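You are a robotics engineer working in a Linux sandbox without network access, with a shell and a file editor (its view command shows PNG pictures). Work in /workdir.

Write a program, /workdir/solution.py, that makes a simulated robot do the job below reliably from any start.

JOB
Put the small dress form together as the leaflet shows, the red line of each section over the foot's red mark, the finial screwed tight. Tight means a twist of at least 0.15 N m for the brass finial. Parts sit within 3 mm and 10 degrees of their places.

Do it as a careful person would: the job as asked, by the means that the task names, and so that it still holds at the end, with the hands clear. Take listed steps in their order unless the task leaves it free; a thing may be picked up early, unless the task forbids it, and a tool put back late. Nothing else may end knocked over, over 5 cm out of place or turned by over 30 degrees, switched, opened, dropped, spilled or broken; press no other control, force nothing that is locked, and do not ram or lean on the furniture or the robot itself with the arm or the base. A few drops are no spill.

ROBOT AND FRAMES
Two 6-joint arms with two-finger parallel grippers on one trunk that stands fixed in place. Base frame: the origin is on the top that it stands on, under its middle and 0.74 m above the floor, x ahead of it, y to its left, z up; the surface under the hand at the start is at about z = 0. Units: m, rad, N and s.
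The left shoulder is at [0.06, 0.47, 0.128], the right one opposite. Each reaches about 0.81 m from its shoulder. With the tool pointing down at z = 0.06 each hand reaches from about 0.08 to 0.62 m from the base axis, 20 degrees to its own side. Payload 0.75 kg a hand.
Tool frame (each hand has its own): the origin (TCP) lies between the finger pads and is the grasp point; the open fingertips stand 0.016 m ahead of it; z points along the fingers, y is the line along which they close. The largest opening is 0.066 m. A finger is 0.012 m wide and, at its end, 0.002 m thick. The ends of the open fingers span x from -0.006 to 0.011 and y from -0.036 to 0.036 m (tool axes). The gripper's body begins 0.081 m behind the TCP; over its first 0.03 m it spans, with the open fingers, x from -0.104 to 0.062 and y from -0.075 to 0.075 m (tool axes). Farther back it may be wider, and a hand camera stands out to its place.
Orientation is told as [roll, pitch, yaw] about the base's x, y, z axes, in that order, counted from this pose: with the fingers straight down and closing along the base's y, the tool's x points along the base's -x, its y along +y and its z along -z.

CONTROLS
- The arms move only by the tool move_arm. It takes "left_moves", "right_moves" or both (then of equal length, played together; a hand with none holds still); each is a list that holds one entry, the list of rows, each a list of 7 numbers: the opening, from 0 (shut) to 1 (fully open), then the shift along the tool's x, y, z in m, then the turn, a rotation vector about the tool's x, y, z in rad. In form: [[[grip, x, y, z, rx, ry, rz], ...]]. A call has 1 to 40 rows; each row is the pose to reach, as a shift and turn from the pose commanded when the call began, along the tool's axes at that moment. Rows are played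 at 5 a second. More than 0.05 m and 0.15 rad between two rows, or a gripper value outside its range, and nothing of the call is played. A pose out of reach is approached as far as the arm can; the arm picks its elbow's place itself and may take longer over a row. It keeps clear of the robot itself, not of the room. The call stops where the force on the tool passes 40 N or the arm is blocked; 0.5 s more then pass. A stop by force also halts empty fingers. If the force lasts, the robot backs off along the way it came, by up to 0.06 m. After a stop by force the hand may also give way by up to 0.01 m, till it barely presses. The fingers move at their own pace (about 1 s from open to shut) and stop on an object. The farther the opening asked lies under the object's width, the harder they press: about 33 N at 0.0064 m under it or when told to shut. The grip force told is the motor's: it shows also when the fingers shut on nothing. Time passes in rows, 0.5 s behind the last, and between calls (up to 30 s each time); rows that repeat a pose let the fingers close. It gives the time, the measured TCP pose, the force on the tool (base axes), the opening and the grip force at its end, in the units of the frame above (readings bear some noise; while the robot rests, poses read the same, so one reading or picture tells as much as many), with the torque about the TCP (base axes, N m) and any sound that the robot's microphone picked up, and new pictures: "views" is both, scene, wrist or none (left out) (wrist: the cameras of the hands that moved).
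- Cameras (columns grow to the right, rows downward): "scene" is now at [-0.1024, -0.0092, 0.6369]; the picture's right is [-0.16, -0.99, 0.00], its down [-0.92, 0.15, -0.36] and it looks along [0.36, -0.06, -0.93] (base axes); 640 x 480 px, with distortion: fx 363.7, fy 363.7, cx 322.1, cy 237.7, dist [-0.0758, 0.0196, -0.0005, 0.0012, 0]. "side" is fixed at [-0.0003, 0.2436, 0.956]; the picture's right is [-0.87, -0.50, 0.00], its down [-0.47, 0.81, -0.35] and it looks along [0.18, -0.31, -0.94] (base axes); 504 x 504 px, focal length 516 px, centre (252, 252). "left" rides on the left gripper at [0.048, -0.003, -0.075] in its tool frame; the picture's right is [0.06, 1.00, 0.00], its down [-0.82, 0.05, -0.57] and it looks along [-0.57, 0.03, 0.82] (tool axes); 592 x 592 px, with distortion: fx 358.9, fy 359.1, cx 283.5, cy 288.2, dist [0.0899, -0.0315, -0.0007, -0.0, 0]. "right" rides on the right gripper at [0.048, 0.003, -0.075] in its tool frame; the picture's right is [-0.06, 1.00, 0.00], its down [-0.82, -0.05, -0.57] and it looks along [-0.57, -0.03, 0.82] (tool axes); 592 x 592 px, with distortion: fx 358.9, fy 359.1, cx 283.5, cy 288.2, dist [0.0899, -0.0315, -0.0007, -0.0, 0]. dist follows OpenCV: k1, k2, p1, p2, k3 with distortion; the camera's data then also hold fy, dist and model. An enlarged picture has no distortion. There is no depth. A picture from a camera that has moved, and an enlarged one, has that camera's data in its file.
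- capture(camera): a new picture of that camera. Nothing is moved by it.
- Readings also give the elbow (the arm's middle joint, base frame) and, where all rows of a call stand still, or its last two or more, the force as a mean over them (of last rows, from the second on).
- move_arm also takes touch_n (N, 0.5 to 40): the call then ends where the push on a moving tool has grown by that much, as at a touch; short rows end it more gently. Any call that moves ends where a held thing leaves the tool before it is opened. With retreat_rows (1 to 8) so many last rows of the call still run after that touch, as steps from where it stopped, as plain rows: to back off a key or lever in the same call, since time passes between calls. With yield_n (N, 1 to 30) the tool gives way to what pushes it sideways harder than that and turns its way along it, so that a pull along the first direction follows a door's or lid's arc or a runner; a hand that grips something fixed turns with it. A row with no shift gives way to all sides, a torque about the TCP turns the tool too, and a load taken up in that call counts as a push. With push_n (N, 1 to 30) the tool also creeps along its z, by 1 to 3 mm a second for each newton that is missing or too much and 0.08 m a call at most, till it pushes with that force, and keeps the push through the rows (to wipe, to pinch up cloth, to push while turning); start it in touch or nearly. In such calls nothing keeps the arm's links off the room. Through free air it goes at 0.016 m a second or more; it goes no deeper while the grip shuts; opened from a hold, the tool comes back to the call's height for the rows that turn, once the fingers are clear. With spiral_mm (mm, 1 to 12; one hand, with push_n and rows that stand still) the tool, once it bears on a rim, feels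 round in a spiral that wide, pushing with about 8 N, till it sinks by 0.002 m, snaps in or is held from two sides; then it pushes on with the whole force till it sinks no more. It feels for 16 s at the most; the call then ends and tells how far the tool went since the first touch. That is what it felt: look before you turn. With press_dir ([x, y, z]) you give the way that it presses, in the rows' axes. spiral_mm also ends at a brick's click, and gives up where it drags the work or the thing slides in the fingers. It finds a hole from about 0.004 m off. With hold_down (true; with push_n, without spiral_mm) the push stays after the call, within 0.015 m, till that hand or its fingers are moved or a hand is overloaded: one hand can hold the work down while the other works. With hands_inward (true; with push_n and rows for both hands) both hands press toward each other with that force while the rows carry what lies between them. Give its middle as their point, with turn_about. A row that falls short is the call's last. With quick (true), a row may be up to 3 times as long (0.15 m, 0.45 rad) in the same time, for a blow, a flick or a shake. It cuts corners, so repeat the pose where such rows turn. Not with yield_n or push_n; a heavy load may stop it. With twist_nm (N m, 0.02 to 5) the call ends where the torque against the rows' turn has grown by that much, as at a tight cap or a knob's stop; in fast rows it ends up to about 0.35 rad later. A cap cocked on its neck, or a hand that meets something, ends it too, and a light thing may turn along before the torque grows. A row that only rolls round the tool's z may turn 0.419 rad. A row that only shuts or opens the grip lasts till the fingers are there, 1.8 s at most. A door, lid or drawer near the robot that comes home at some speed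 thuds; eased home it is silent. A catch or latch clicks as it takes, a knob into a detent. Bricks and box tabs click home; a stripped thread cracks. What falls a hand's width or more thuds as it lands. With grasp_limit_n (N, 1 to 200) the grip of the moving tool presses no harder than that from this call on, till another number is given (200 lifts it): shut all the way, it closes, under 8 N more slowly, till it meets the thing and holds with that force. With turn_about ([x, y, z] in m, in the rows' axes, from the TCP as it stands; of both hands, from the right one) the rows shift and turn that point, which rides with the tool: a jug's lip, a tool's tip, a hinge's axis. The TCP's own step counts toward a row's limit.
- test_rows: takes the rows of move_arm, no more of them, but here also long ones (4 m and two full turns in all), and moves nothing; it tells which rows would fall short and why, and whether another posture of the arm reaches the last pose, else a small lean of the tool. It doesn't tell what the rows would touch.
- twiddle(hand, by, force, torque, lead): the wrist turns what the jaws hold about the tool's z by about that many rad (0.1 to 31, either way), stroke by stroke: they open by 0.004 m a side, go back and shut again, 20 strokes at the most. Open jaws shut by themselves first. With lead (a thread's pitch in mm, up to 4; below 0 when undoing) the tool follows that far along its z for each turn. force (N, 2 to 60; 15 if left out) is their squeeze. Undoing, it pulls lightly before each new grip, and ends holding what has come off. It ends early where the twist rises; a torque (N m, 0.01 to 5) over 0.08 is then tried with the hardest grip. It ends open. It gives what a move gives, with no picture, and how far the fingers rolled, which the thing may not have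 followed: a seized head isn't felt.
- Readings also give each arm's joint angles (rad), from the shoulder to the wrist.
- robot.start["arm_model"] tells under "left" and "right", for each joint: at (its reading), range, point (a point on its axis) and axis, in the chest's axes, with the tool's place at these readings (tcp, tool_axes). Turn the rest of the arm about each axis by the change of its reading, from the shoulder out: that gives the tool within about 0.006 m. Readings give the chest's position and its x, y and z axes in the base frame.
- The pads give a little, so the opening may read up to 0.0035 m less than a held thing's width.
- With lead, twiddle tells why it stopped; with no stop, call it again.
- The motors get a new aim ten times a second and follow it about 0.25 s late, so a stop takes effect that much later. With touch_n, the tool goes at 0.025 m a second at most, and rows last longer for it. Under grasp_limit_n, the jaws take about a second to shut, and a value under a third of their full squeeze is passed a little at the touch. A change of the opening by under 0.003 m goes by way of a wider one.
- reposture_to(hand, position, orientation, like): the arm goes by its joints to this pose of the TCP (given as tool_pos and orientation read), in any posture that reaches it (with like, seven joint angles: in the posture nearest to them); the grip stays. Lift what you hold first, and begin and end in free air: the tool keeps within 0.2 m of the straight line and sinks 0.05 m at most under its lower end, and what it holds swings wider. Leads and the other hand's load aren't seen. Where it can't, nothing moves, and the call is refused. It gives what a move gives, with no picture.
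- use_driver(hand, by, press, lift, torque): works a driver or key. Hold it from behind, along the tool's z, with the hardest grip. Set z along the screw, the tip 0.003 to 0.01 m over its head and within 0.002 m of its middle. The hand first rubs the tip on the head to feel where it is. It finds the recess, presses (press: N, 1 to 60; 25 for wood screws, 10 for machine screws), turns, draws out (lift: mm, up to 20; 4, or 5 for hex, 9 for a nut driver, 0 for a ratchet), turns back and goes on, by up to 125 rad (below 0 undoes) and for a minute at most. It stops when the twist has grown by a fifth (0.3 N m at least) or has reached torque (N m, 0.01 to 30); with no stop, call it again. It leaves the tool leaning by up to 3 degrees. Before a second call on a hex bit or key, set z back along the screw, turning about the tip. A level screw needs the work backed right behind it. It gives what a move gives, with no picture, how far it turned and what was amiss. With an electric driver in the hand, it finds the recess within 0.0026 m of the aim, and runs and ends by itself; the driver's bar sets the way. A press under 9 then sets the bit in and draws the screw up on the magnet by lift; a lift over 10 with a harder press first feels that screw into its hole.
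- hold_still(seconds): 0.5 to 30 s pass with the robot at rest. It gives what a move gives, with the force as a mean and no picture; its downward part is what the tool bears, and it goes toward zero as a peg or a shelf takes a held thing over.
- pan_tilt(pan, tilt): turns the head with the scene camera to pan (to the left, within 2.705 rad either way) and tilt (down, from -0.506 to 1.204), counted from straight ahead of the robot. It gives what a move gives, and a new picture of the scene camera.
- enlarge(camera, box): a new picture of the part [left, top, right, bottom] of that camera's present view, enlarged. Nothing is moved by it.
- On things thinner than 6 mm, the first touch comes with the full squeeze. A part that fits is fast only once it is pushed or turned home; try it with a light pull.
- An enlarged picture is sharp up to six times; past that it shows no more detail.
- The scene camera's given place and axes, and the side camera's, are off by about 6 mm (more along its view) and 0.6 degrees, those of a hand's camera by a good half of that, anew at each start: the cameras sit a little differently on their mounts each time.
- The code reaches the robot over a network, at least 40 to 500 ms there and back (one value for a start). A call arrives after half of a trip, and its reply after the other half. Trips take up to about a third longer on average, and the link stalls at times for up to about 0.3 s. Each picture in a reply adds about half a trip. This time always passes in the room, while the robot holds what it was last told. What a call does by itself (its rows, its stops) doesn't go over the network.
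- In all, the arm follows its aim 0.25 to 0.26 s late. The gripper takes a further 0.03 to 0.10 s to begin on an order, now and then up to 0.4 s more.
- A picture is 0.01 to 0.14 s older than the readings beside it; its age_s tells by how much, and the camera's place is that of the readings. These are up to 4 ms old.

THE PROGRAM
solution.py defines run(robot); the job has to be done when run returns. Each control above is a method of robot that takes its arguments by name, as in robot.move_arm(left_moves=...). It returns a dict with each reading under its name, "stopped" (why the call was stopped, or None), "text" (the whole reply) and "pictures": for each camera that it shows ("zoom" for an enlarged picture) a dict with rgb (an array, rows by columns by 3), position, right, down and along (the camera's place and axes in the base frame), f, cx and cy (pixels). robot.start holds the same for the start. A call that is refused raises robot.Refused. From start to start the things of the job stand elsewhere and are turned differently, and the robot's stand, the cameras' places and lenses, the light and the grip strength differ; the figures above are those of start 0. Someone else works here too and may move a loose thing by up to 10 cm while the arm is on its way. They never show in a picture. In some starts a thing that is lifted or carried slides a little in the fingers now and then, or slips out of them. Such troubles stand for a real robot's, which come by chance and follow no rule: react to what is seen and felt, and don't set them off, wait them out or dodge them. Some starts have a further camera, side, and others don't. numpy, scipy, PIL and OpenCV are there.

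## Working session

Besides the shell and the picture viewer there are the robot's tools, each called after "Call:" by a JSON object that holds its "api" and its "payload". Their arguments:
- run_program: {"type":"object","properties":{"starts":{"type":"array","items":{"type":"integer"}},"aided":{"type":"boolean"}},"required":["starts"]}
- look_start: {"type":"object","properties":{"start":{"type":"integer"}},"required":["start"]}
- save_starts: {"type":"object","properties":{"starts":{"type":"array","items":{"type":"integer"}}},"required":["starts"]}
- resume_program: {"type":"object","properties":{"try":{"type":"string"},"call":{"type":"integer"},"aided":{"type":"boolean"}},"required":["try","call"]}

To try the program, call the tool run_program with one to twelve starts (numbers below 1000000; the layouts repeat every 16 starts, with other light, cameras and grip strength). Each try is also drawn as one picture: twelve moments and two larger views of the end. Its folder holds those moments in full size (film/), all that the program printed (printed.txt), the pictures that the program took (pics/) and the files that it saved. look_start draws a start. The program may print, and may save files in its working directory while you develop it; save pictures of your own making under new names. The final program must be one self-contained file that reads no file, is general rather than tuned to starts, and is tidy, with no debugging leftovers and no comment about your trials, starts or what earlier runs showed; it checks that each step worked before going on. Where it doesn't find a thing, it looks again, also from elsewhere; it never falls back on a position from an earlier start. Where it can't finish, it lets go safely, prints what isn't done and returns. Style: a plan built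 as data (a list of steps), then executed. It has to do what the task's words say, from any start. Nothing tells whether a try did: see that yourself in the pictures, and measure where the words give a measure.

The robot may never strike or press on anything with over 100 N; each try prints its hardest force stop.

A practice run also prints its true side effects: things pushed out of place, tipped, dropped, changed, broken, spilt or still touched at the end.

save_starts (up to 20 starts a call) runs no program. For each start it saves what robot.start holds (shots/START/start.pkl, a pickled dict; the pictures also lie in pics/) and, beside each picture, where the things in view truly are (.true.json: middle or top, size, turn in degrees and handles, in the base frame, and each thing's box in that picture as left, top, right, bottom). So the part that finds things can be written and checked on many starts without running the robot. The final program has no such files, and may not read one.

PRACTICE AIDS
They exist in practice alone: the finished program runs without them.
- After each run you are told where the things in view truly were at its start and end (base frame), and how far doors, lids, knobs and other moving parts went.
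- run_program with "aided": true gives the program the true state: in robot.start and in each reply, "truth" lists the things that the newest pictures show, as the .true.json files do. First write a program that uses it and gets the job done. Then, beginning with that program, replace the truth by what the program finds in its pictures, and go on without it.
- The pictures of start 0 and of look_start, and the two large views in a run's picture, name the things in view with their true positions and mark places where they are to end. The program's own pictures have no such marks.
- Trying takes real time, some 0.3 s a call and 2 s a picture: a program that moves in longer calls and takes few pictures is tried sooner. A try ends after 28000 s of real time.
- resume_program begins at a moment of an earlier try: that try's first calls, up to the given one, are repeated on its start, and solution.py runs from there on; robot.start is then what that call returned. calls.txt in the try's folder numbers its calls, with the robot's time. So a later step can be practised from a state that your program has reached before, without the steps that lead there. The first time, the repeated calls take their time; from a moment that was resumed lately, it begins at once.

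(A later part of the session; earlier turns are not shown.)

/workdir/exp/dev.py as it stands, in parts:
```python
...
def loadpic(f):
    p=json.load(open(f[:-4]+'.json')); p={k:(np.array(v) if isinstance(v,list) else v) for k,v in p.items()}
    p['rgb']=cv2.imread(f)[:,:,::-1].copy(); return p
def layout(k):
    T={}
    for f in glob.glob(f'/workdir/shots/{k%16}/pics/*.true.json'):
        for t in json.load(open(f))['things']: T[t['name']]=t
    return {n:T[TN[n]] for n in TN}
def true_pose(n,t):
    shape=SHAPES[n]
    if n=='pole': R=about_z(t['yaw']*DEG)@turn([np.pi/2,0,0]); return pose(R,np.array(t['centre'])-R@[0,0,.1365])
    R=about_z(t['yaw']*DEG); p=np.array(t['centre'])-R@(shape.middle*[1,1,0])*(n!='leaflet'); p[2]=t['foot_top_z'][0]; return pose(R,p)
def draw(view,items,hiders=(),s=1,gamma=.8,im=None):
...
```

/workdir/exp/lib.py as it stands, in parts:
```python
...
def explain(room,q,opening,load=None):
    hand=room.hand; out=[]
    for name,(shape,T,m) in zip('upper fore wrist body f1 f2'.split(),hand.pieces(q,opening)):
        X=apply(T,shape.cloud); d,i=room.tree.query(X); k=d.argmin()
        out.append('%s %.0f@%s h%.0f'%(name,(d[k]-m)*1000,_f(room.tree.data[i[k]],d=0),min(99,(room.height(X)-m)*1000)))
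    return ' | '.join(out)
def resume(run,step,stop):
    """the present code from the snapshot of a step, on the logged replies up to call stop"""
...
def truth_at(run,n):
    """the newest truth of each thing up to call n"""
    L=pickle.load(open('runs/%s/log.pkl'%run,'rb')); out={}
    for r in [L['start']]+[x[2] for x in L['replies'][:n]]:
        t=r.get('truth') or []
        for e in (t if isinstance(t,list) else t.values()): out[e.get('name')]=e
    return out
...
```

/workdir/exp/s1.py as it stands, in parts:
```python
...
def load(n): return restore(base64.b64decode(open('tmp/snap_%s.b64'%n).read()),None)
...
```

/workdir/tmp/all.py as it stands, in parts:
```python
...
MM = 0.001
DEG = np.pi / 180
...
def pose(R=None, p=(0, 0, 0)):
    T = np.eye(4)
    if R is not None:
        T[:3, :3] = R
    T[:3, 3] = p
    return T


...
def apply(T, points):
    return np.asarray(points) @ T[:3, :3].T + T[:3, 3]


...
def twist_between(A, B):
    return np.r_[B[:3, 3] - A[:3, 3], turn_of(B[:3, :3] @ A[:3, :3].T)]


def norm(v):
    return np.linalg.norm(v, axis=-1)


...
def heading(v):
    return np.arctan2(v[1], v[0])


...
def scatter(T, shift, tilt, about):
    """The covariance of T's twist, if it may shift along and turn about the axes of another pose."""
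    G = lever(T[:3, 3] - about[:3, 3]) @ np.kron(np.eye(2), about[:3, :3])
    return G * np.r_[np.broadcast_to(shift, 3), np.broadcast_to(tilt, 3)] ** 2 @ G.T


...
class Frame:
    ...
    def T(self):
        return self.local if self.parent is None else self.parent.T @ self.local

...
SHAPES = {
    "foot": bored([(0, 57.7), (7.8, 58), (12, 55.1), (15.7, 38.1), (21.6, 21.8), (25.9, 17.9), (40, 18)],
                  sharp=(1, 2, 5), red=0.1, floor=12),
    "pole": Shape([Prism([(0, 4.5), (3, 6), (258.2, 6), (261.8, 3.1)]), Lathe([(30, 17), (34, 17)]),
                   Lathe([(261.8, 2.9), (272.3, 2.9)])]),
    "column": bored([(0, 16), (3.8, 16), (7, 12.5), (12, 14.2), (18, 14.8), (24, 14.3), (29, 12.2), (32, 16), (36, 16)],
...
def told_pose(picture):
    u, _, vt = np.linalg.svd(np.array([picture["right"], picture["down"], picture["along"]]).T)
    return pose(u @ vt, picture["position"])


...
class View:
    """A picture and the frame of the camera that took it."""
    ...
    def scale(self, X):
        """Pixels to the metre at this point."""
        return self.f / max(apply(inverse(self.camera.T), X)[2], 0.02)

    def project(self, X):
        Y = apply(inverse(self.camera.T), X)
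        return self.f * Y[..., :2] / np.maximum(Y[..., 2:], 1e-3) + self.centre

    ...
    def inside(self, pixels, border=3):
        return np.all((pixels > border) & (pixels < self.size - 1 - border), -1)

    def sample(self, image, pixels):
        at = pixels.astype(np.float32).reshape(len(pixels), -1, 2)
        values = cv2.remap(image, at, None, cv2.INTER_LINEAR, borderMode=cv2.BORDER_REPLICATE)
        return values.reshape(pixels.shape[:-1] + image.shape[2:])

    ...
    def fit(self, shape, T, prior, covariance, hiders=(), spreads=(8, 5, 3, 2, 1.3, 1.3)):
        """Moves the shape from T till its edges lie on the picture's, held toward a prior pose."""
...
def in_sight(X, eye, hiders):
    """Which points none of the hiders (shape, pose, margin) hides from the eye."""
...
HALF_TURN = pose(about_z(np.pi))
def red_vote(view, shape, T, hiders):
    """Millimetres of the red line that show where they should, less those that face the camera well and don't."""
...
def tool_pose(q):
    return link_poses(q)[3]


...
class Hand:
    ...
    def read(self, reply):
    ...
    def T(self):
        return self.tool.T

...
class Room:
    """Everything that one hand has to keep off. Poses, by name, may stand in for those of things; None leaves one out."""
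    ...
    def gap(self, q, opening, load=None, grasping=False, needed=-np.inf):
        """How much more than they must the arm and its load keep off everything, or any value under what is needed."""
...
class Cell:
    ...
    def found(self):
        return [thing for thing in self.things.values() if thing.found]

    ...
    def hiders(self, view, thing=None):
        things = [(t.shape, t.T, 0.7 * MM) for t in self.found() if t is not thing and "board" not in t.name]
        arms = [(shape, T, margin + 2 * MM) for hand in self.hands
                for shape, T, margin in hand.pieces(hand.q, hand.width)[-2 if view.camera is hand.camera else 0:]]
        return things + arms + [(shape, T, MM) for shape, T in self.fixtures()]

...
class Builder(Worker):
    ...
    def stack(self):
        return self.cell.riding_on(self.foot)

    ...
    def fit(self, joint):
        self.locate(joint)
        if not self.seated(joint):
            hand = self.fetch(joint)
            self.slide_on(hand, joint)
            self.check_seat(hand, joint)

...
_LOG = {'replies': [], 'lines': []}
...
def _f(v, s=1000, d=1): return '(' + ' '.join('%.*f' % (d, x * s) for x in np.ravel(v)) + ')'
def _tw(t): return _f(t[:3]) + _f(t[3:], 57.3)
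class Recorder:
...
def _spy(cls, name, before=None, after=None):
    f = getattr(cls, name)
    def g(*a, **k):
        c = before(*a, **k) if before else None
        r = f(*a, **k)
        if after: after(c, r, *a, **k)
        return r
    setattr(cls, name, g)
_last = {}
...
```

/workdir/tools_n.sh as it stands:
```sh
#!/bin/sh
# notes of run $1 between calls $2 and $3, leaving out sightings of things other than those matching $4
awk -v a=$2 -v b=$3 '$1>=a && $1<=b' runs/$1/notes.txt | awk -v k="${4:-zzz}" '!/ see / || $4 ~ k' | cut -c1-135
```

```bash
cd /workdir && export LC_ALL=C OMP_NUM_THREADS=1 && cat > exp/r6.py <<'E'
exec(open("exp/lib.py").read())
G=[]
_spy(Hand,'follow',lambda h,lines,*a,**k:G.append((len(_LOG['replies']),lines,Room(h.cell,h))))
b=resume('018_start48',6,121); h=b.hands[0]
n,lines,room=[g for g in G if g[0]==120][0]
for q in lines[0][10::2]: T=h.shoulder.T@tool_pose(q); print(_f(T[:3,3],d=0),'%.0f'%(room.gap(q,h.width)*1000),explain(room,q,h.width))
print(_tw(twist_between(T,h.T)),_f(T[:3,2],1,2),_f(T[:3,0],1,2))
for k in (119,125,131):
  print(k,[(n,t.get('centre'),t.get('yaw')) for n,t in truth_at('018_start48',k).items() if n in('hip section','bust section')])
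for t in b.cell.found(): print(t.name,_f(t.middle,d=0),end='; ')
print(_last['R'].log['replies'][120][2]['text'][:600])
E
python exp/r6.py
```

```text
Trying to slide on the hip section: the left hand is held up.
(285 336 161) 38 upper 46@(17 456 153) h99 | fore 221@(114 471 153) h99 | wrist 204@(376 388 40) h99 | body 153@(368 396 40) h99 | f1 125@(264 372 40) h99 | f2 90@(312 364 40) h99
(265 315 143) 38 upper 47@(17 456 153) h99 | fore 213@(110 449 152) h99 | wrist 176@(360 372 40) h99 | body 126@(360 364 40) h99 | f1 119@(264 372 40) h99 | f2 83@(296 364 40) h99
(244 295 126) 38 upper 48@(21 460 153) h99 | fore 203@(110 449 152) h99 | wrist 149@(352 364 40) h99 | body 110@(352 364 40) h99 | f1 108@(141 389 90) h99 | f2 88@(296 364 40) h99
(221 279 111) 38 upper 49@(21 460 153) h99 | fore 180@(336 364 40) h99 | wrist 126@(328 364 40) h99 | body 85@(296 364 40) h99 | f1 95@(138 386 90) h99 | f2 94@(296 364 40) h99
(197 265 98) 38 upper 50@(26 459 153) h99 | fore 156@(328 364 40) h99 | wrist 106@(312 364 40) h99 | body 72@(296 364 40) h99 | f1 73@(109 241 57) h99 | f2 77@(203 157 65) h59
(172 255 85) 38 upper 49@(58 416 153) h99 | fore 133@(312 364 40) h99 | wrist 89@(296 364 40) h99 | body 67@(264 372 40) h99 | f1 47@(108 242 57) h66 | f2 62@(199 157 65) h50
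(147 247 73) 25 upper 49@(58 416 153) h99 | fore 113@(296 364 40) h99 | wrist 79@(264 372 40) h99 | body 47@(138 386 90) h56 | f1 25@(103 246 57) h51 | f2 38@(116 222 52) h43
(122 242 63) 12 upper 48@(71 431 153) h99 | fore 96@(280 372 40) h99 | wrist 71@(264 372 40) h99 | body 35@(131 380 90) h41 | f1 12@(91 249 55) h37 | f2 14@(112 215 55) h37
(8.2 -6.1 8.3)(-2.6 -1.2 1.3) (-0.72 -0.41 -0.56) (0.49 0.28 -0.83)
119 [('hip section', [0.081, 0.213, 0.033], -150.0), ('bust section', [0.201, 0.109, 0.041], 83.0)]
125 [('hip section', [0.105, 0.193, 0.033], -168.0), ('bust section', [0.2, 0.109, 0.041], 83.0)]
131 [('hip section', [0.105, 0.193, 0.033], -168.0), ('bust section', [0.2, 0.109, 0.041], 83.0)]
foot (133 -31 20); pole (132 -31 147); bust (202 115 42); hip (81 219 33); waist (303 -61 21); column (132 -31 62); plate (354 191 4); finial (80 -112 15); neck (104 84 10); section board (159 226 4); pole board (161 -226 4); leaflet (515 -102 133); clock: 388.8
left_tool_pos: [0.1444, 0.2185, 0.0828]
left_orientation: [0.192, -1.037, -2.646]
left_ft_force: [6.4, 2.6, 13.7]
left_torque: [-0.44, -0.29, 0.3]
left_grip_width: 0.0659
left_finger_force: 0.1
left_joint angles: [0.571, 0.058, 0.0, 2.449, 1.037, 1.307, -2.623]
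left_elbow: [0.1249, 0.428, 0.424]
right_tool_pos: [0.3251, -0.4763, 0.2775]
right_orientation: [-0.021, 0.012, -0.073]
right_ft_force: [-1.5, -0.7, 0.3]
right_torque: [0.03, 0.0, 0.0]
right_grip_width: 0.0659
right_finger_force: 0.0
right_joint angles: [-0.009, -0.29, 0.0, 1.71, -0.021, 1.735, 0.059]
right_elbow: [0.031, -
```

```bash
cd /workdir && ./tools_n.sh 018_start61 356 421 'finial' | grep -v "CHECK_TABLE\|RECOVER\|BRING\|awkward\|FETCH\|APPROACH\|SCREW_ON" | cut -c1-130
```

```text
356    see hand finial True 0.88 n73 d0.5 first 0.74 (0.3 -2.4 -5.1)(-8.1 17.2 -0.3)
356 TROUBLE the finial leans otherwise than it seemed
357   move left 1 to (331 470 276) err (0.6 0.1 -2.2)(-0.4 0.5 0.0) F (0 1 2)
359    see scene finial False 0.24 n34 d0.8 (0.4 1.4 1.4)(-0.8 -1.0 -1.2)
365    see scene finial False 0.25 n60 d0.8 (-0.2 1.1 0.7)(-2.1 -2.2 -2.6)
365    cand finial 0.70
366   find finial True (230 94 19) tilt 1
366  choose finial left angle 0 (-0.0 0.0 20.5) (280 0 0)
366 PICK  finial  1660s
367   grip left 44.7 -> 45.0
368   move left 1 to (232 94 77) err (0.7 0.0 1.3)(0.2 -0.0 -0.0) F (0 2 0)
369    see hand finial True 0.84 n72 d0.8 first 0.76 (0.2 0.1 -0.5)(0.0 -0.0 -1.3)
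370   move left 1 to (232 93 75) err (-0.0 -1.3 -0.1)(-0.4 -0.3 0.0) F (0 -1 0)
371   move left 1 to (231 94 23) err (-1.0 -0.2 3.1)(-0.3 -0.3 0.0) F (-0 -0 -0)
372   move left 1 to (230 95 19) err (-1.7 0.7 -1.8)(0.3 0.1 -0.4) F (-0 0 -2)
373   move left 1 to (233 95 20) err (0.9 0.9 -0.0)(0.1 0.1 0.1) F (-1 0 -1)
374   move left 1 to (231 94 21) err (-0.4 -0.7 0.8)(-0.2 -0.1 -0.1) F (1 -1 -1)
375   grip left 0.0 -> 25.6
376   move left 1 to (231 94 60) err (0.1 0.1 -1.2)(0.2 -0.1 -0.2) F (0 -0 0)
377    see hand finial True 0.70 n74 d1.9 first 0.68 (-0.8 -0.3 1.3)(-0.0 -0.2 -0.0)
377 SET_DOWN left  1695s
378   move left 1 to (279 -1 63) err (-0.6 -0.3 3.3)(-0.2 -0.4 -0.2) F (-0 1 -1)
379    see hand finial True 0.73 n71 d1.1 first 0.73 (-0.0 -0.0 0.0)(-0.2 -0.0 -0.1)
380   move left 1 to (280 -1 26) err (-0.1 -0.4 1.1)(-0.2 0.0 0.1) F (1 0 -2)
381   move left 1 to (280 -0 21) err (0.5 0.0 1.7)(0.2 -0.3 -0.2) F (1 -1 2)
381 LET_GO left 1709s
382   grip left 66.0 -> 65.6
383   move left 1 to (279 -1 74) err (-0.7 -0.2 -2.6)(0.3 0.1 -0.2) F (-0 -2 -0)
384    see hand finial True 0.87 n76 d1.8 (-0.3 -0.5 -1.7)(1.4 -0.9 -0.3)
385   move left 1 to (330 470 277) err (0.3 0.2 -1.1)(-0.3 0.1 -0.1) F (0 0 1)
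387    see scene finial True 0.57 n21 d0.6 (0.2 -0.5 0.0)(-0.0 -0.0 -0.3)
387  choose finial right angle 0 (0.0 0.0 20.5) direct
387 PICK  finial  1726s
388   grip right 44.7 -> 45.0
389   move right 1 to (281 -2 81) err (1.1 -0.7 6.0)(0.4 -0.5 -0.2) F (-2 -2 -0)
390    see hand finial True 0.85 n66 d0.7 first 0.74 (1.1 -0.5 -1.1)(-7.5 -16.8 -4.0)
390 TROUBLE the finial leans otherwise than it seemed
391   move right 1 to (330 -469 278) err (0.2 0.9 -0.4)(0.0 -0.0 0.0) F (0 1 -0)
393    see scene finial True 0.50 n24 d1.0 (-0.2 0.1 -0.4)(0.5 1.0 -0.4)
393  choose finial right angle 0 (0.0 0.0 20.5) direct
393 PICK  finial  1748s
394   grip right 44.7 -> 45.0
395   move right 1 to (280 -1 82) err (-0.2 -0.1 2.8)(0.1 0.1 0.0) F (-1 -1 1)
396    see hand finial True 0.85 n66 d1.0 (-1.4 -0.4 -0.6)(-0.4 2.4 -0.4)
396 TROUBLE there is no room to take the finial
397   move right 1 to (330 -469 278) err (-0.1 0.5 0.2)(-0.0 -0.0 -0.1) F (0 0 -1)
399    see scene finial True 0.60 n25 d0.6 (0.0 0.0 0.0)(-0.0 0.4 -0.1)
399  choose finial right angle 0 (0.0 -0.0 24.5) direct
399 PICK  finial  1771s
400   grip right 44.7 -> 45.0
401   move right 1 to (268 8 77) err (0.9 0.1 1.6)(0.3 -0.1 0.0) F (-0 -4 -1)
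402    see hand finial True 0.82 n83 d0.7 first 0.61 (-0.3 0.1 1.8)(7.6 14.2 3.5)
402 TROUBLE the finial leans otherwise than it seemed
403   move right 1 to (330 -470 278) err (0.5 0.0 -0.1)(-0.0 0.0 -0.0) F (1 0 0)
405    see scene finial True 0.62 n21 d1.2 (0.1 -0.1 -0.1)(-0.1 0.1 -0.6)
405  choose finial right angle 0 (-0.0 0.0 20.5) direct
405 PICK  finial  1790s
406   grip right 44.7 -> 45.0
407   move right 1 to (281 -1 78) err (-0.8 -0.3 2.2)(0.1 0.0 0.1) F (-2 -3 -0)
408    see hand finial True 0.91 n66 d1.2 first 0.75 (0.4 2.2 -3.9)(0.6 -2.1 2.3)
408 TROUBLE there is no room to take the finial
409   move right 1 to (331 -470 278) err (0.8 -0.1 -0.3)(-0.0 0.3 -0.1) F (1 0 -1)
411    see scene finial True 0.57 n23 d0.9 (0.3 -1.2 0.8)(-0.5 -0.9 -1.4)
411  choose finial right angle 0 (-0.0 0.0 20.5) direct
411 PICK  finial  1817s
412   grip right 44.7 -> 45.0
413   move right 1 to (281 -1 73) err (1.2 -0.5 0.3)(0.0 -0.1 -0.1) F (-0 -0 -0)
414    see hand finial True 0.91 n72 d0.8 first 0.76 (1.0 0.5 -1.3)(15.8 10.2 -7.3)
414 TROUBLE the finial leans otherwise than it seemed
415   move right 1 to (331 -470 278) err (0.8 0.2 -0.7)(-0.1 0.2 0.0) F (0 -1 1)
417    see scene finial True 0.48 n29 d0.9 (0.2 -0.6 0.3)(0.4 -0.3 -0.2)
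417  choose finial right angle 0 (0.0 0.0 24.5) direct
417 PICK  finial  1839s
418   grip right 44.7 -> 45.0
419   move right 1 to (291 -19 73) err (0.6 -0.3 0.8)(0.1 0.1 0.1) F (-0 -1 0)
420    see hand finial True 0.78 n92 d0.9 first 0.68 (-1.4 -0.5 4.8)(-15.1 -9.0 11.5)
420 TROUBLE the finial leans otherwise than it seemed
421   move right 1 to (331 -471 278) err (0.6 -0.6 -0.2)(-0.2 -0.2 -0.1) F (0 1 1)
```

```bash
cd /workdir && export LC_ALL=C OMP_NUM_THREADS=1 && cat > exp/r6.py <<'E'
exec(open("exp/lib.py").read())
ims=[]
def crop(view,T,shape,hiders,s=5,half=45):
    c=view.project(apply(T,shape.middle)).astype(int); im=draw(view,[(shape,T)],hiders,s); raw=draw(view,[],(),s)
    sl=(slice(max(0,(c[1]-half)*s),(c[1]+half)*s),slice(max(0,(c[0]-half)*s),(c[0]+half)*s)); return raw[sl],im[sl]
def bef(cell,view,thing,*a):
    return thing.T
def aft(T0,r,cell,view,thing,*a):
    if thing.name=='finial' and len(_LOG['replies']) in (390,402):
        hid=cell.hiders(view,thing); T0=pose(None,T0[:3,3]*[1,1,0])
        f=view.fit(thing.shape,T0,T0,scatter(T0,4*MM,0.3*DEG,T0),hid); print(f.share,_f(f.T[:3,3]))
        a,b_=crop(view,f.T,thing.shape,hid); ims.append(np.hstack([a,b_,crop(view,thing.T,thing.shape,hid)[1]]))
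_spy(Cell,'sight',bef,aft)
b=resume('018_start61',11,403)
cv2.imwrite('tmp/a.png',np.vstack(ims))
E
python exp/r6.py
```

```text
Trying to screw the finial on: the finial leans otherwise than it seemed.
0.695196807384491 (282.3 -1.7 -4.3)
Trying to screw the finial on: the finial leans otherwise than it seemed.
Trying to screw the finial on: there is no room to take the finial.
0.7508813142776489 (280.1 -1.0 0.6)
Trying to screw the finial on: the finial leans otherwise than it seemed.
```

View /workdir/tmp/a.png

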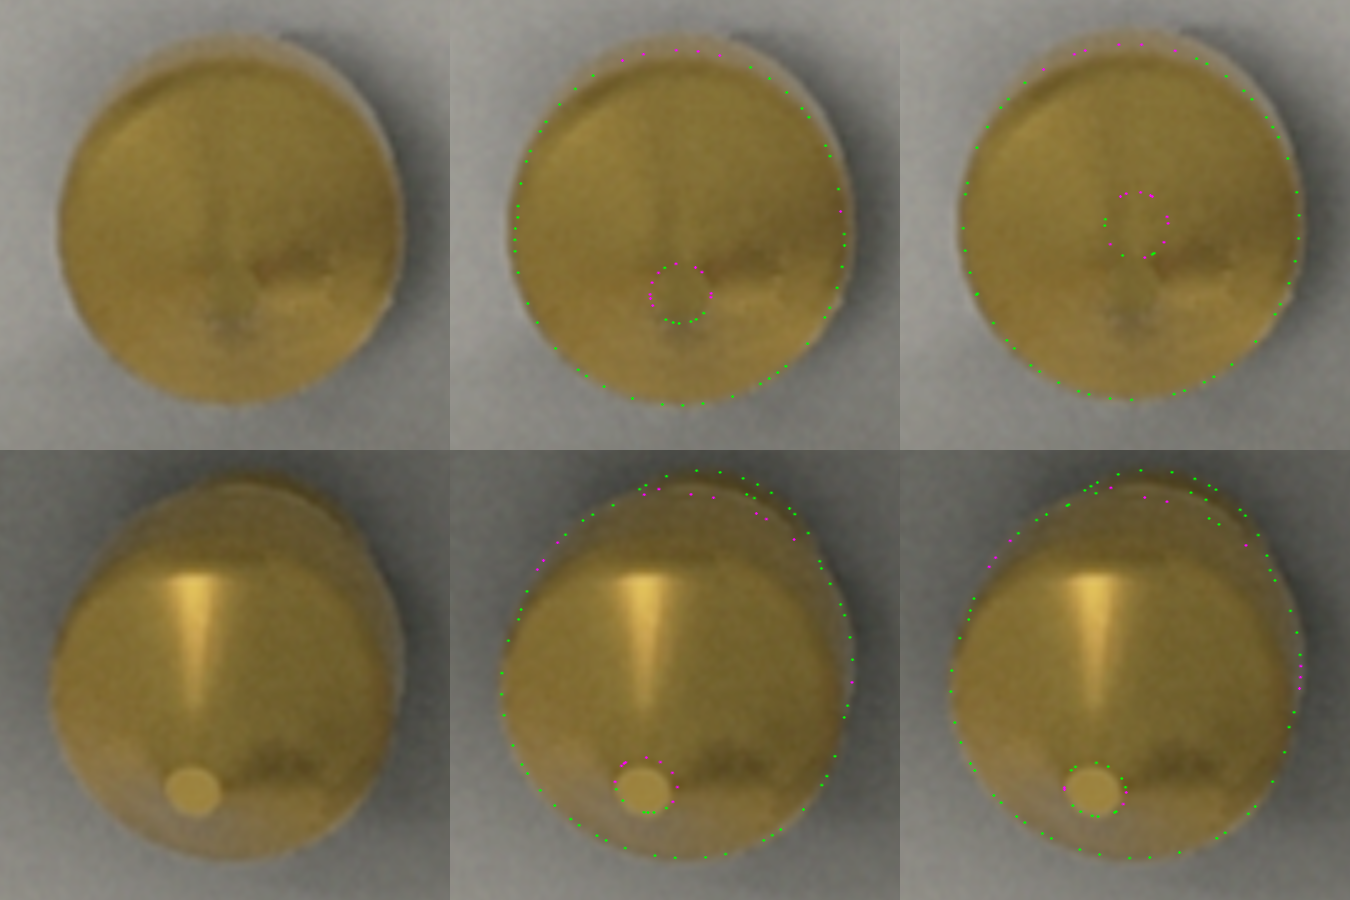

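```bash
cd /workdir && for f in runs/01[0-8]_*/notes.txt; do awk -v f=$f '/ PICK /{p=$3} /^ *[0-9]+ [A-Z_]+ /&&!/TROUBLE|SOUND|STOPPED/{s=$2} /TROUBLE.*(left the tool|slipped out)/{print f,$1,p,s}' $f; done; for s in 52 55 57; do echo "=== $s"; n=$(grep "TROUBLE.*left the tool" runs/018_start$s/notes.txt | head -1 | awk '{print $1}'); ./tools_n.sh 018_start$s $((n-9)) $((n)) 'finial' | cut -c1-150; done
```

```text
runs/016_start34/notes.txt 415 finial TIGHTEN
runs/016_start42/notes.txt 304 plate BRING_OVER
runs/016_start42/notes.txt 369 finial LINE_UP
runs/018_start52/notes.txt 394 finial SET_DOWN
runs/018_start55/notes.txt 289 finial BRING_OVER
runs/018_start57/notes.txt 358 finial BRING_OVER
=== 52
385   move right 1 to (90 -143 76) err (0.5 -1.5 -0.8)(-0.1 -0.0 -0.1) F (1 0 -1)
386   move right 1 to (116 -141 29) err (0.1 -0.9 0.9)(0.1 0.1 -0.1) F (0 -2 -0)
387   move right 1 to (116 -140 27) err (0.5 0.1 -0.8)(0.0 0.1 -0.2) F (0 0 -0)
388   move right 1 to (114 -139 28) err (-1.0 0.4 -0.3)(0.0 -0.0 0.2) F (-1 -0 0)
389   move right 1 to (116 -141 28) err (0.2 -0.8 -0.1)(-0.2 0.2 -0.1) F (0 -0 -0)
390   grip right 0.0 -> 25.6
391   move right 1 to (116 -139 67) err (0.0 0.7 -1.1)(-0.2 -0.1 0.0) F (-0 -1 -1)
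392    see hand finial True 0.79 n53 d1.9 first 0.77 (0.9 -0.3 0.0)(-0.3 -2.7 -0.1)
392 SET_DOWN right  1579s
394 move_arm STOPPED stopped in row 33 (right hand): the held thing left the tool; the commanded pose is now the measured one
394 TROUBLE the right hand was stopped in row 33 (right hand): the held thing left the tool; the commanded pose is now the measured one
394 RECOVER 1604s
394 LET_GO right 1604s
=== 55
280    see hand finial True 0.89 n75 d0.6 (-0.3 -0.2 0.1)(0.0 -0.1 0.0)
281   move left 1 to (291 -29 76) err (-0.5 0.9 0.9)(0.2 0.1 0.3) F (-0 1 -1)
282   move left 1 to (292 -30 22) err (0.5 0.4 2.1)(-0.0 0.1 0.2) F (-1 2 0)
283   move left 1 to (291 -29 19) err (-0.8 0.6 -1.4)(0.0 -0.1 -0.0) F (0 -1 0)
284   move left 1 to (291 -30 18) err (-0.9 0.2 -1.7)(0.4 0.1 -0.2) F (-2 4 -2)
285   move left 1 to (292 -31 19) err (0.6 -0.6 -1.1)(-0.1 0.2 -0.0) F (1 -4 1)
286   grip left 0.0 -> 25.1
287   move left 1 to (292 -30 53) err (-1.0 0.5 -6.5)(0.6 0.4 -0.2) F (3 -3 -1)
288    see hand finial True 0.84 n69 d1.9 (0.7 -0.4 1.6)(0.3 -0.9 0.0)
288 START_THREAD left finial 1302s
288 BRING_OVER left finial 1302s
289 move_arm STOPPED stopped in row 25 (left hand): the held thing left the tool; the commanded pose is now the measured one
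289 TROUBLE the left hand was stopped in row 25 (left hand): the held thing left the tool; the commanded pose is now the measured one
289 RECOVER 1319s
289 LET_GO left 1319s
=== 57
349   grip left 44.6 -> 44.8
350   move left 1 to (240 219 84) err (0.0 -0.9 0.6)(0.0 -0.0 0.1) F (1 0 0)
351    see hand finial True 0.87 n77 d0.6 (0.2 -0.1 -0.1)(0.0 -0.0 0.3)
352   move left 1 to (239 219 28) err (-1.1 -0.0 -0.3)(0.2 0.2 -0.1) F (0 0 -0)
353   move left 1 to (241 218 28) err (0.4 -1.4 -0.8)(-0.4 -0.3 -0.0) F (0 0 -1)
354   move left 1 to (241 220 28) err (0.4 0.4 -0.1)(-0.0 0.0 0.2) F (1 -1 0)
355   grip left 0.0 -> 25.5
356   move left 1 to (239 221 67) err (-1.0 0.9 -1.0)(0.0 0.1 -0.1) F (-1 -1 -2)
357    see hand finial True 0.73 n73 d1.9 first 0.69 (-0.3 1.0 1.2)(-0.4 -0.0 -0.0)
357 START_THREAD left finial 1904s
357 BRING_OVER left finial 1904s
358 move_arm STOPPED stopped in row 10 (left hand): the held thing left the tool; the commanded pose is now the measured one
358 TROUBLE the left hand was stopped in row 10 (left hand): the held thing left the tool; the commanded pose is now the measured one
358 RECOVER 1908s
358 LET_GO left 1908s
```

```bash
cd /workdir && cat > exp/l4.py <<'E'
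import re,glob,pickle,numpy as np,sys
from scipy.spatial.transform import Rotation
TN={'pole':'square pole','column':'wooden column','hip':'hip section','waist':'waist section','bust':'bust section','neck':'neck piece','plate':'neck plate','finial':'brass finial'}
for f in sorted(glob.glob('runs/01[68]_*/notes.txt')):
    L=pickle.load(open(f.replace('notes.txt','log.pkl'),'rb')); held=None; p=None; out=[]
    for l in open(f):
        w=l.split()
        if len(w)>2 and w[1]=='PICK': p=w[2]
        m=re.match(r'\s*(\d+)\s+grip (\w+) ([\d.]+) -> ([\d.]+)',l)
        if m: held=(p,m[2],int(m[1])) if float(m[3])==0 and p else None; p=None if held else p; k=0
        m=re.match(r'\s*(\d+)\s+see hand (\w+) (\w+) .*\((.*?)\)\((.*?)\)',l)
        if m and held and m[2]==held[0]:
            r=L['replies'][int(m[1])-1][2]; R=Rotation.from_euler('xyz',r[held[1]+'_orientation']).as_matrix()@np.diag([-1.,1,-1])
            d=np.array(m[4].split(),float)@R; a=np.array(m[5].split(),float)@R; k+=1
            if np.linalg.norm(d)>2.5 or np.linalg.norm(a)>5 or m[3]!='True': out.append('%s#%d@%s %s d%s a%s'%(m[2],k,m[1],m[3][0],np.round(d).astype(int).tolist(),np.round(a).astype(int).tolist()))
    print(f[5:-10],'; '.join(out))
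E
python exp/l4.py
```

```text
Traceback (most recent call last):
  File "/workdir/exp/l4.py", line 13, in <module>
    r=L['replies'][int(m[1])-1][2]; R=Rotation.from_euler('xyz',r[held[1]+'_orientation']).as_matrix()@np.diag([-1.,1,-1])
                                                                ~^^^^^^^^^^^^^^^^^^^^^^^^
KeyError: 'right_orientation'
```

```bash
cd /workdir && sed -i "s/r=L\['replies'\]\[int(m\[1\])-1\]\[2\]/r=next(x[2] for x in L['replies'][int(m[1])-1::-1] if 'left_orientation' in x[2])/" exp/l4.py && python exp/l4.py
```

```text
016_start32 finial#1@358 T d[1, 0, -2] a[0, 0, 0]
016_start33 
016_start34 finial#1@326 T d[2, -1, -5] a[-1, 0, 0]
016_start35 bust#1@202 T d[2, 1, 1] a[2, -4, -2]
016_start38 
016_start40 bust#2@221 T d[3, 0, 4] a[-1, -1, 2]
016_start41 finial#1@399 T d[1, 0, -5] a[0, -1, 0]
016_start42 hip#2@128 T d[4, 0, 3] a[0, -2, -1]; finial#1@367 T d[0, 1, -4] a[0, 0, 0]
016_start44 
016_start45 
018_start43 finial#1@280 T d[1, 0, -4] a[1, 14, 0]
018_start46 pole#2@52 T d[-2, 0, 3] a[-1, -3, 0]; waist#2@172 T d[2, 0, 6] a[0, 2, -1]; bust#2@199 T d[2, 0, 2] a[-2, -2, 1]
018_start47 
018_start48 
018_start50 
018_start52 pole#1@50 T d[2, 1, -3] a[0, 4, 0]; hip#2@213 T d[3, 0, 2] a[1, -3, 0]; waist#2@262 T d[3, -1, 2] a[-1, -4, 1]
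018_start54 
018_start55 hip#2@125 T d[7, 0, 2] a[0, -1, 0]
018_start56 finial#1@339 T d[2, 0, -4] a[3, 16, 2]
018_start57 pole#2@54 T d[-1, 0, 2] a[0, -1, 0]; neck#2@204 T d[1, 0, 0] a[-2, -4, 4]; finial#2@294 T d[12, -1, 1] a[-1, -2, -3]; finial#2@315 T d[3, 0, 2] a[0, 1, 0]
018_start58 
018_start61 neck#1@230 T d[-14, -1, -10] a[-3, 15, 5]; neck#1@251 T d[-14, 0, -11] a[-3, 17, 5]; plate#1@303 T d[0, 0, -1] a[-3, -21, -1]
```

```bash
cd /workdir && ./tools_n.sh 018_start50 0 14 'foot' | head -40; grep -n "hip" runs/018_start57/notes.txt | grep -v "see scene\|height" | head -42 | cut -c1-130;  ./tools_n.sh 018_start61 220 234 'neck'
```

```text
  0 CLEAR_VIEW 1s
  2   move left 1 to (332 470 278) err (1.9 -0.4 -0.3)(-0.2 0.0 -0.1) F (1 -0 -0)
  4   move right 1 to (330 -470 277) err (-0.0 -0.1 -1.4)(-0.0 0.1 0.2) F (0 0 1)
  4 SURVEY 11s
 11    cand foot 0.00
 11   find foot False (0 0 20) tilt 0
 11    cand pole 0.39
 11   find pole False (0 0 136) tilt 0
 11    cand bust 0.95
 11   find bust True (15 180 35) tilt 0
 11    cand hip 0.00
 11   find hip False (0 1 25) tilt 0
 11    cand waist 0.00
 11   find waist False (0 -1 21) tilt 0
 11    cand column 0.78
 12   find column True (214 -95 18) tilt 0
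 12    cand plate 0.37
 13   find plate False (0 0 5) tilt 0
 13    cand finial 0.87
 14   find finial True (96 -95 14) tilt 1
 14    cand neck 0.23
 14   find neck False (0 0 10) tilt 0
 14    cand section board -0.00
 14   find section board False (0 0 4) tilt 0
 14    cand pole board 0.02
 14   find pole board False (0 0 4) tilt 0
 14    cand leaflet 0.00
 14   find leaflet False (0 -21 132) tilt 0
 14 TROUBLE the foot isn't found
 14 RECOVER 176s
 14 SURVEY 176s
11: 11    cand hip 0.92
12: 11   find hip True (56 301 34) tilt 0
43: 19    front hip 12
44: 19    see hand hip True 0.79 n137 d2.7 (0.5 0.5 -0.3)(0.0 0.1 -0.2)
62: 26    front hip 12
63: 26    see hand hip True 0.94 n54 d1.0 (0.3 0.2 -0.4)(-0.1 0.1 -0.0)
82: 31    front hip 0
83: 31    see hand hip True 0.48 n25 d2.2 (0.0 -0.4 -1.0)(0.0 -0.4 -0.2)
103: 38    see hand hip True 0.62 n27 d5.0 (0.1 -0.1 4.2)(-4.4 -2.1 -1.2)
104: 38    see hand hip True 0.62 n27 d0.8 (2.2 -1.1 4.2)(-2.6 6.6 178.3)
223: 92 FIT hip 575s
234: 94 FETCH hip 579s
235: 94 BRING_WITHIN_REACH hip 579s
236: 94   awkward hip 0.45
237: 94  choose hip left angle -15 (0.5 1.2 24.9) (280 119 0)
238: 94 PICK  hip  587s
239: 94 APPROACH  hip 587s
242: 97    see hand hip True 0.83 n229 d0.9 first 0.49 (3.2 1.3 -6.3)(-2.5 -3.7 -1.0)
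249:102    see hand hip True 0.63 n234 d1.9 first 0.59 (2.4 -0.4 0.0)(1.0 1.5 1.0)
252:104    see hand hip True 0.75 n240 d1.1 first 0.68 (0.4 0.0 -2.0)(1.1 1.6 -0.3)
260:109    see hand hip True 0.89 n233 d2.1 (-0.1 -0.3 -0.4)(0.1 -0.1 -0.7)
272:112  choose hip left angle 56 (-1.7 1.2 24.1) direct
273:112 PICK  hip  651s
274:112 APPROACH  hip 651s
277:115    see hand hip True 0.75 n145 d0.8 first 0.70 (0.1 -0.7 0.0)(-0.2 -0.1 -0.0)
284:120    see hand hip True 0.62 n128 d1.9 first 0.55 (-0.4 1.0 0.2)(-2.4 -0.6 -2.5)
285:120 SLIDE_ON left hip 676s
286:120 BRING_OVER left hip  676s
288:122 LINE_UP left hip 696s
289:123    see hand hip True 0.49 n130 d1.1 first 0.47 (0.1 0.0 -0.0)(-0.1 0.0 0.3)
292:124    front hip 33
295:125 LINE_UP left hip 704s
296:126    front hip 33
297:126    see hand hip True 0.47 n135 d1.0 first 0.47 (0.0 0.1 0.0)(-0.5 0.1 0.0)
300:128 LINE_UP left hip 713s
301:129    front hip 33
302:129    see hand hip True 0.54 n135 d1.1 first 0.50 (0.1 -0.0 -0.0)(0.0 0.1 0.1)
308:132 CHECK_SEAT left hip 732s
309:133    front hip 33
310:133    see hand hip True 0.77 n129 d2.3 (0.1 -0.9 -0.1)(0.6 0.4 -0.4)
315:135    front hip 8
339:140    front hip 8
220    see scene neck True 0.76 n54 d0.3 (0.0 0.0 -0.0)(0.0 0.0 -0.0)
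220 FETCH neck 1035s
220 BRING_WITHIN_REACH neck 1035s
220   awkward neck 0.04
220  choose neck right angle 30 (-0.5 1.9 20.1) direct
220 PICK  neck  1038s
220 APPROACH  neck 1038s
221   grip right 45.2 -> 45.0
222   move right 1 to (103 -235 76) err (0.3 0.8 0.3)(-0.1 -0.1 -0.3) F (-0 2 1)
223    see hand neck True 0.79 n129 d0.7 first 0.77 (-0.5 0.4 0.1)(-0.0 0.0 -0.1)
224   move right 1 to (129 -230 27) err (0.0 -0.9 -0.7)(-0.1 0.0 -0.2) F (-1 -1 -0)
225   move right 1 to (130 -228 29) err (0.4 0.8 0.9)(0.1 -0.1 0.2) F (-1 1 -0)
226   move right 1 to (128 -228 28) err (-0.7 0.4 0.2)(0.3 0.1 -0.1) F (-1 -0 0)
227   move right 1 to (129 -230 28) err (0.2 -0.8 -0.2)(-0.1 0.2 -0.3) F (0 -2 -1)
228   grip right 0.0 -> 25.2
229   move right 1 to (130 -230 67) err (0.1 -1.2 -0.8)(-0.0 0.0 -0.3) F (-0 -0 -2)
230    see hand neck True 0.88 n35 d2.0 first 0.79 (7.1 0.8 16.4)(0.7 15.6 -2.5)
230 SLIDE_ON right neck 1068s
230 BRING_OVER right neck  1068s
230 TROUBLE the neck can't be fitted as it is held
230 RECOVER 1068s
230 PUT_BACK right 1068s
231   move right 1 to (129 -228 69) err (-0.5 1.3 0.9)(0.2 0.1 0.2) F (0 1 0)
232   move right 1 to (130 -229 28) err (0.6 0.5 0.3)(-0.0 0.1 0.2) F (-0 0 -0)
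232 LET_GO right 1074s
233   grip right 66.0 -> 65.6
234   move right 1 to (103 -236 77) err (-0.4 -0.0 0.3)(0.0 0.3 0.2) F (-0 -0 0)
```

```bash
cd /workdir && export LC_ALL=C OMP_NUM_THREADS=1 && ls runs/018_start50/pics | head -30; cat > exp/r6.py <<'E'
exec(open("exp/lib.py").read())
def pics(run):
    L=pickle.load(open('runs/%s/log.pkl'%run,'rb')); files=sorted(glob.glob('runs/%s/pics/[0-9]*.png'%run)); out={}
    for n,r in enumerate([L['start']]+[x[2] for x in L['replies']]):
        for c,p in r.get('pictures',{}).items(): f=next(f for f in files if f.endswith(c+'.png')); files.remove(f); out[n]=f
    return out
if __name__=='__main__':
  P=pics('018_start57'); Q=pics('018_start50')
  rs=lambda f:cv2.resize(cv2.imread(f),(592,592))
  cv2.imwrite('tmp/a.png',np.vstack([np.hstack([rs(P[n]) for n in (19,38,97)]),np.hstack([rs(P[109]),rs(P[115]),rs(Q[5])])]))
E
python exp/r6.py; sed -n '/^def pics/,/return out/p' exp/r6.py >> exp/lib.py
```

```text
000_left.json
000_left.png
000_right.json
000_right.png
000_scene.json
000_scene.png
000_side.json
000_side.png
007_scene.json
007_scene.png
008_zoom.json
008_zoom.png
009_zoom.json
009_zoom.png
010_zoom.json
010_zoom.png
011_zoom.json
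011_zoom.png
012_zoom.json
012_zoom.png
013_zoom.json
013_zoom.png
014_zoom.json
014_zoom.png
016_zoom.json
016_zoom.png
017_zoom.json
017_zoom.png
019_scene.json
019_scene.png
```

View /workdir/tmp/a.png

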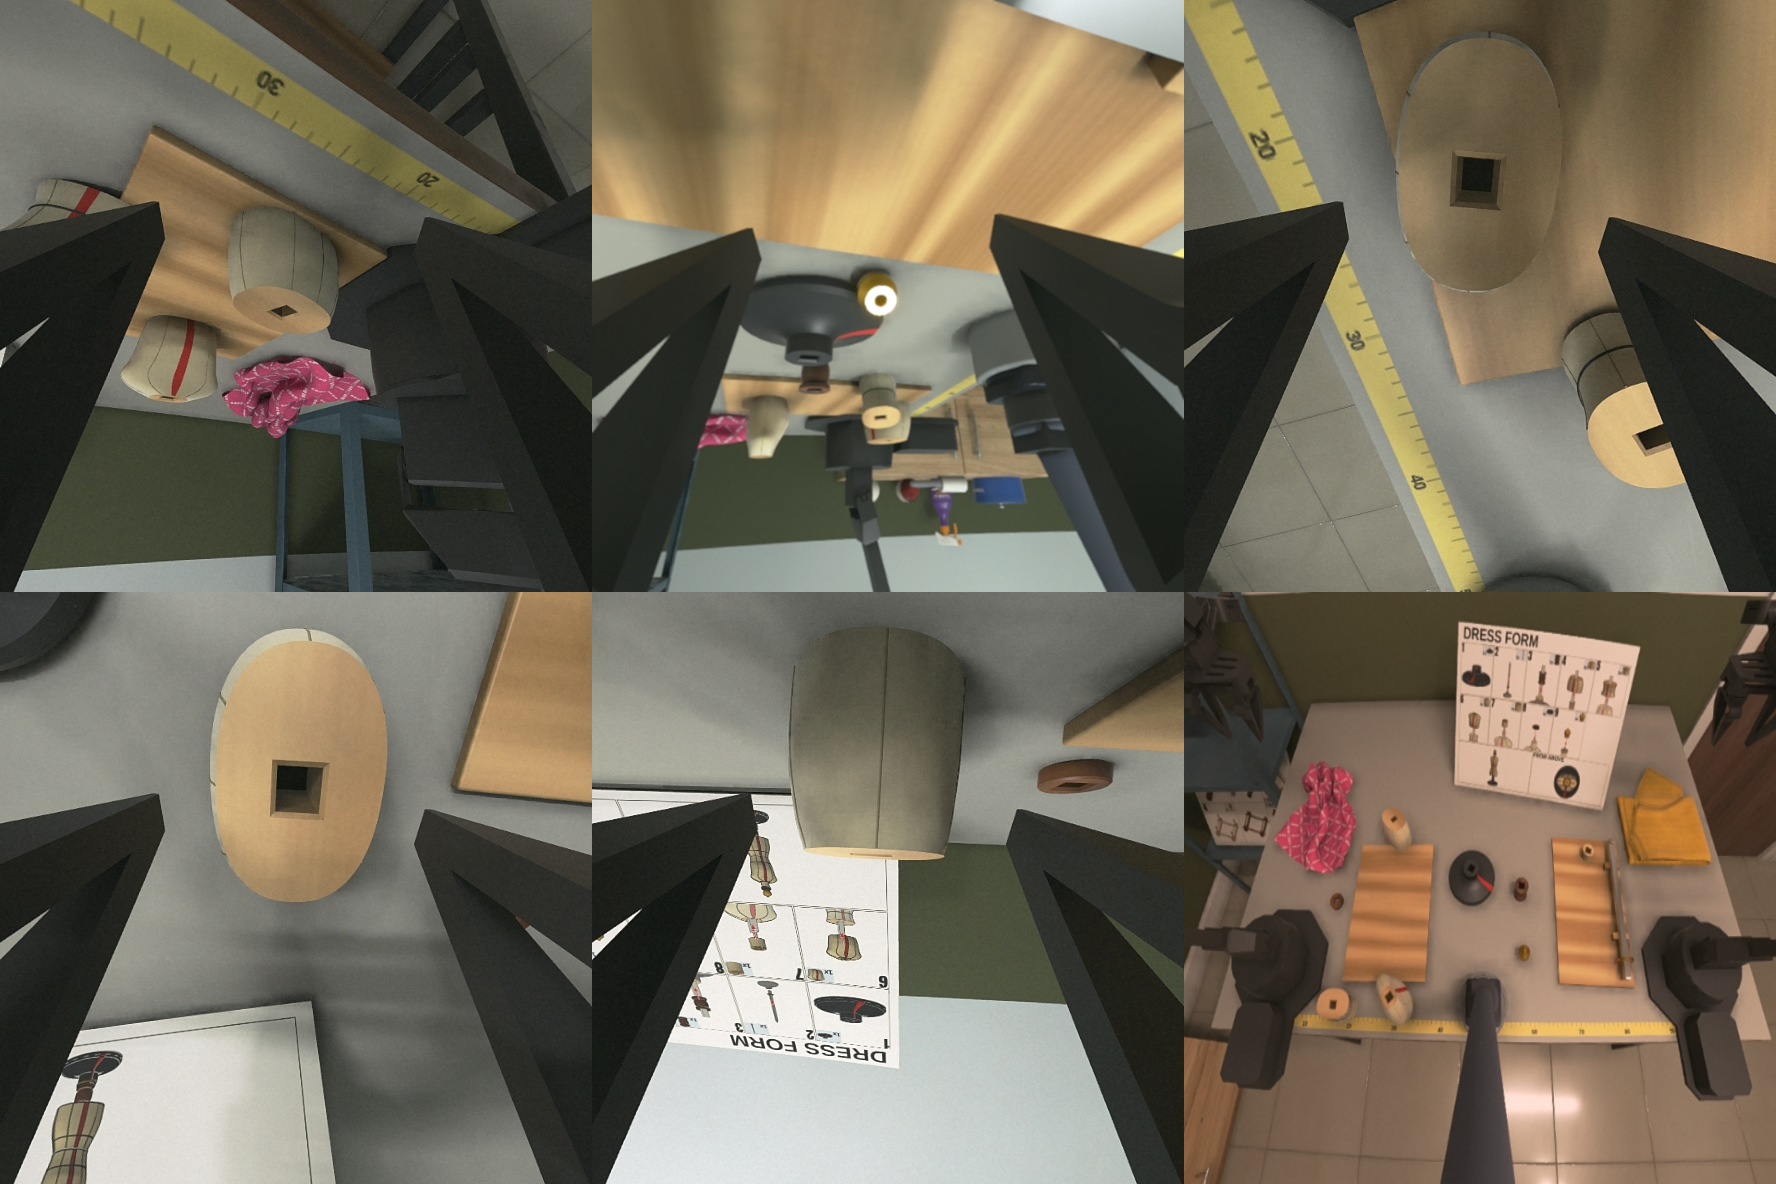

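```bash
cd /workdir && export LC_ALL=C OMP_NUM_THREADS=1 && cat > exp/r6.py <<'E'
exec(open("exp/lib.py").read())
def bef(cell,view,t,hid):
    if t.name=='hip':
        a,b=red_vote(view,t.shape,t.T,hid),red_vote(view,t.shape,t.T@HALF_TURN,hid)
        if a or b: print(len(_LOG['replies']),'yaw %.0f'%(heading(t.T[:3,0])/DEG),'front %.0f'%t.front,'votes %.1f %.1f'%(a,b),'scale %.1f'%(view.scale(t.middle)*MM))
        if len(_LOG['replies'])==38 and not ims:
            im=draw(view,[(x.shape,x.T) for x in cell.found()],hid,5); c=(view.project(t.middle)*5).astype(int); ims.append(im[c[1]-300:c[1]+200,c[0]-300:c[0]+300]); cv2.imwrite('tmp/a.png',ims[0])
ims=[]
_spy(Cell,'check_front',bef)
b=resume('018_start57',0,142)
print(layout(9)['hip']['yaw'])
E
python exp/r6.py; cat > exp/c1.py <<'E'
exec(open("exp/lib.py").read())
class Cam: pass
res={}
for d in sorted(glob.glob('runs/01[168]_*')+glob.glob('shots/*')):
    k=int(d.split('start')[-1].split('/')[-1]); L=layout(k); row=[]
    for cam in ('scene','left','right'):
        f=d+'/pics/000_%s.png'%cam
        if not os.path.exists(f): continue
        p=loadpic(f); c=Cam(); c.T=told_pose(p); v=View(p,c)
        g=np.stack(np.meshgrid(np.arange(0,.6,.01),np.arange(-.33,.33,.01),[0]),-1).reshape(-1,3); px=v.project(g); ok=v.inside(px)
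        ok&=in_sight(g,v.eye,[(SHAPES[n],true_pose(n,L[n]),.012) for n in L])
        s=np.log(cv2.GaussianBlur(v.rgb.astype(np.float32),(0,0),1)+8); s=v.sample(s,px[ok]); s=np.c_[s.mean(1),s[:,0]-s[:,1],s[:,1]-s[:,2]]; s=s[s[:,0]>4.1]
        row.append('%s %s n%d'%(cam[0],_f(np.median(s,0),1,2),len(s))); res[d,cam]=np.median(s,0)
    print(d,*row)
pickle.dump(res,open('tmp/casts.pkl','wb'))
E
python exp/c1.py > tmp/a.txt; awk 'NR%2==0' tmp/a.txt; grep start50 tmp/a.txt
```

```text
19 yaw 69 front 0 votes 0.0 -12.0 scale 1.5
31 yaw 68 front 12 votes -12.0 0.0 scale 0.5
38 yaw 68 front 0 votes -17.0 0.0 scale 0.6
38 yaw -113 front 17 votes 0.0 -23.0 scale 0.6
124 yaw -89 front 40 votes -7.0 0.0 scale 4.4
135 yaw -91 front 33 votes -25.0 0.0 scale 3.6
68.0
runs/011_start16 s (5.07 -0.04 -0.00) n1506 l (4.86 -0.03 -0.00) n655 r (5.02 -0.02 0.01) n452
runs/011_start18 s (4.96 -0.03 0.06) n1612 l (4.83 -0.01 0.14) n845 r (4.86 -0.01 0.08) n537
runs/011_start22 s (5.24 -0.06 -0.01) n1719 l (4.93 -0.09 -0.01) n751 r (4.98 -0.05 0.00) n523
runs/011_start26 s (4.94 -0.00 0.09) n1795 l (4.86 -0.03 0.04) n725 r (5.01 -0.02 0.05) n406
runs/016_start33 s (5.02 -0.03 0.08) n1733 l (5.18 0.00 0.10) n111 r (5.06 -0.01 0.09) n34
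runs/016_start35 s (4.96 -0.06 -0.02) n1741 l (4.86 -0.06 0.01) n887 r (5.15 -0.08 -0.03) n271
runs/016_start40 s (4.87 -0.07 0.01) n1228 l (4.81 -0.06 0.02) n650 r (4.81 -0.08 0.02) n136
runs/016_start42 s (4.98 0.02 0.12) n1819 l (5.25 0.03 0.09) n299 r (5.09 0.01 0.10) n533
runs/016_start45 s (5.09 -0.04 0.05) n1283 l (5.00 -0.05 0.03) n569 r (4.85 -0.03 0.03) n100
runs/018_start46 s (4.93 -0.04 -0.01) n1422 l (4.92 0.01 0.03) n569 r (4.84 -0.01 -0.00) n195
runs/018_start48 s (4.95 -0.03 0.04) n1503 l (4.82 -0.02 0.03) n650 r (4.87 0.01 0.04) n305
runs/018_start52 s (5.04 -0.04 0.06) n1756 l (5.19 -0.01 0.07) n941 r (5.08 -0.02 0.06) n706
runs/018_start55 s (4.92 -0.03 -0.00) n1296 l (4.95 -0.04 -0.00) n739 r (4.74 -0.06 0.00) n268
runs/018_start57 s (4.99 -0.03 0.07) n1668 l (4.87 -0.01 0.06) n710 r (4.80 -0.03 0.07) n527
runs/018_start61 s (4.76 0.00 0.05) n1260 l (4.76 -0.01 0.06) n563 r (4.71 0.01 0.05) n95
shots/1 s (4.92 -0.04 0.03) n1730 l (5.12 -0.02 0.05) n109 r (5.09 -0.05 0.04) n29
shots/11 s (4.81 -0.03 0.07) n1600 l (4.97 0.04 0.12) n97 r (5.07 0.02 0.09) n20
shots/13 s (4.92 0.01 0.06) n1280 l (4.94 -0.08 0.00) n459 r (4.86 -0.08 -0.00) n96
shots/15 s (4.89 -0.01 0.07) n1676 l (4.88 -0.00 0.08) n981 r (4.84 -0.04 0.06) n490
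shots/3 s (4.91 -0.01 0.08) n1744 l (4.74 0.04 0.10) n617 r (5.16 0.03 0.07) n203
shots/5 s (4.72 -0.04 -0.01) n1860 l (4.96 -0.01 0.05) n960 r (4.77 -0.04 0.02) n554
shots/7 s (4.93 0.00 0.03) n1302 l (5.06 -0.03 0.04) n758 r (4.65 -0.03 0.02) n271
shots/9 s (5.05 -0.03 0.06) n1677 l (4.91 0.02 0.08) n637 r (5.08 -0.00 0.06) n466
runs/018_start50 s (4.91 0.18 0.16) n1607 l (5.10 -0.00 0.08) n855 r (4.99 0.06 0.10) n486
```

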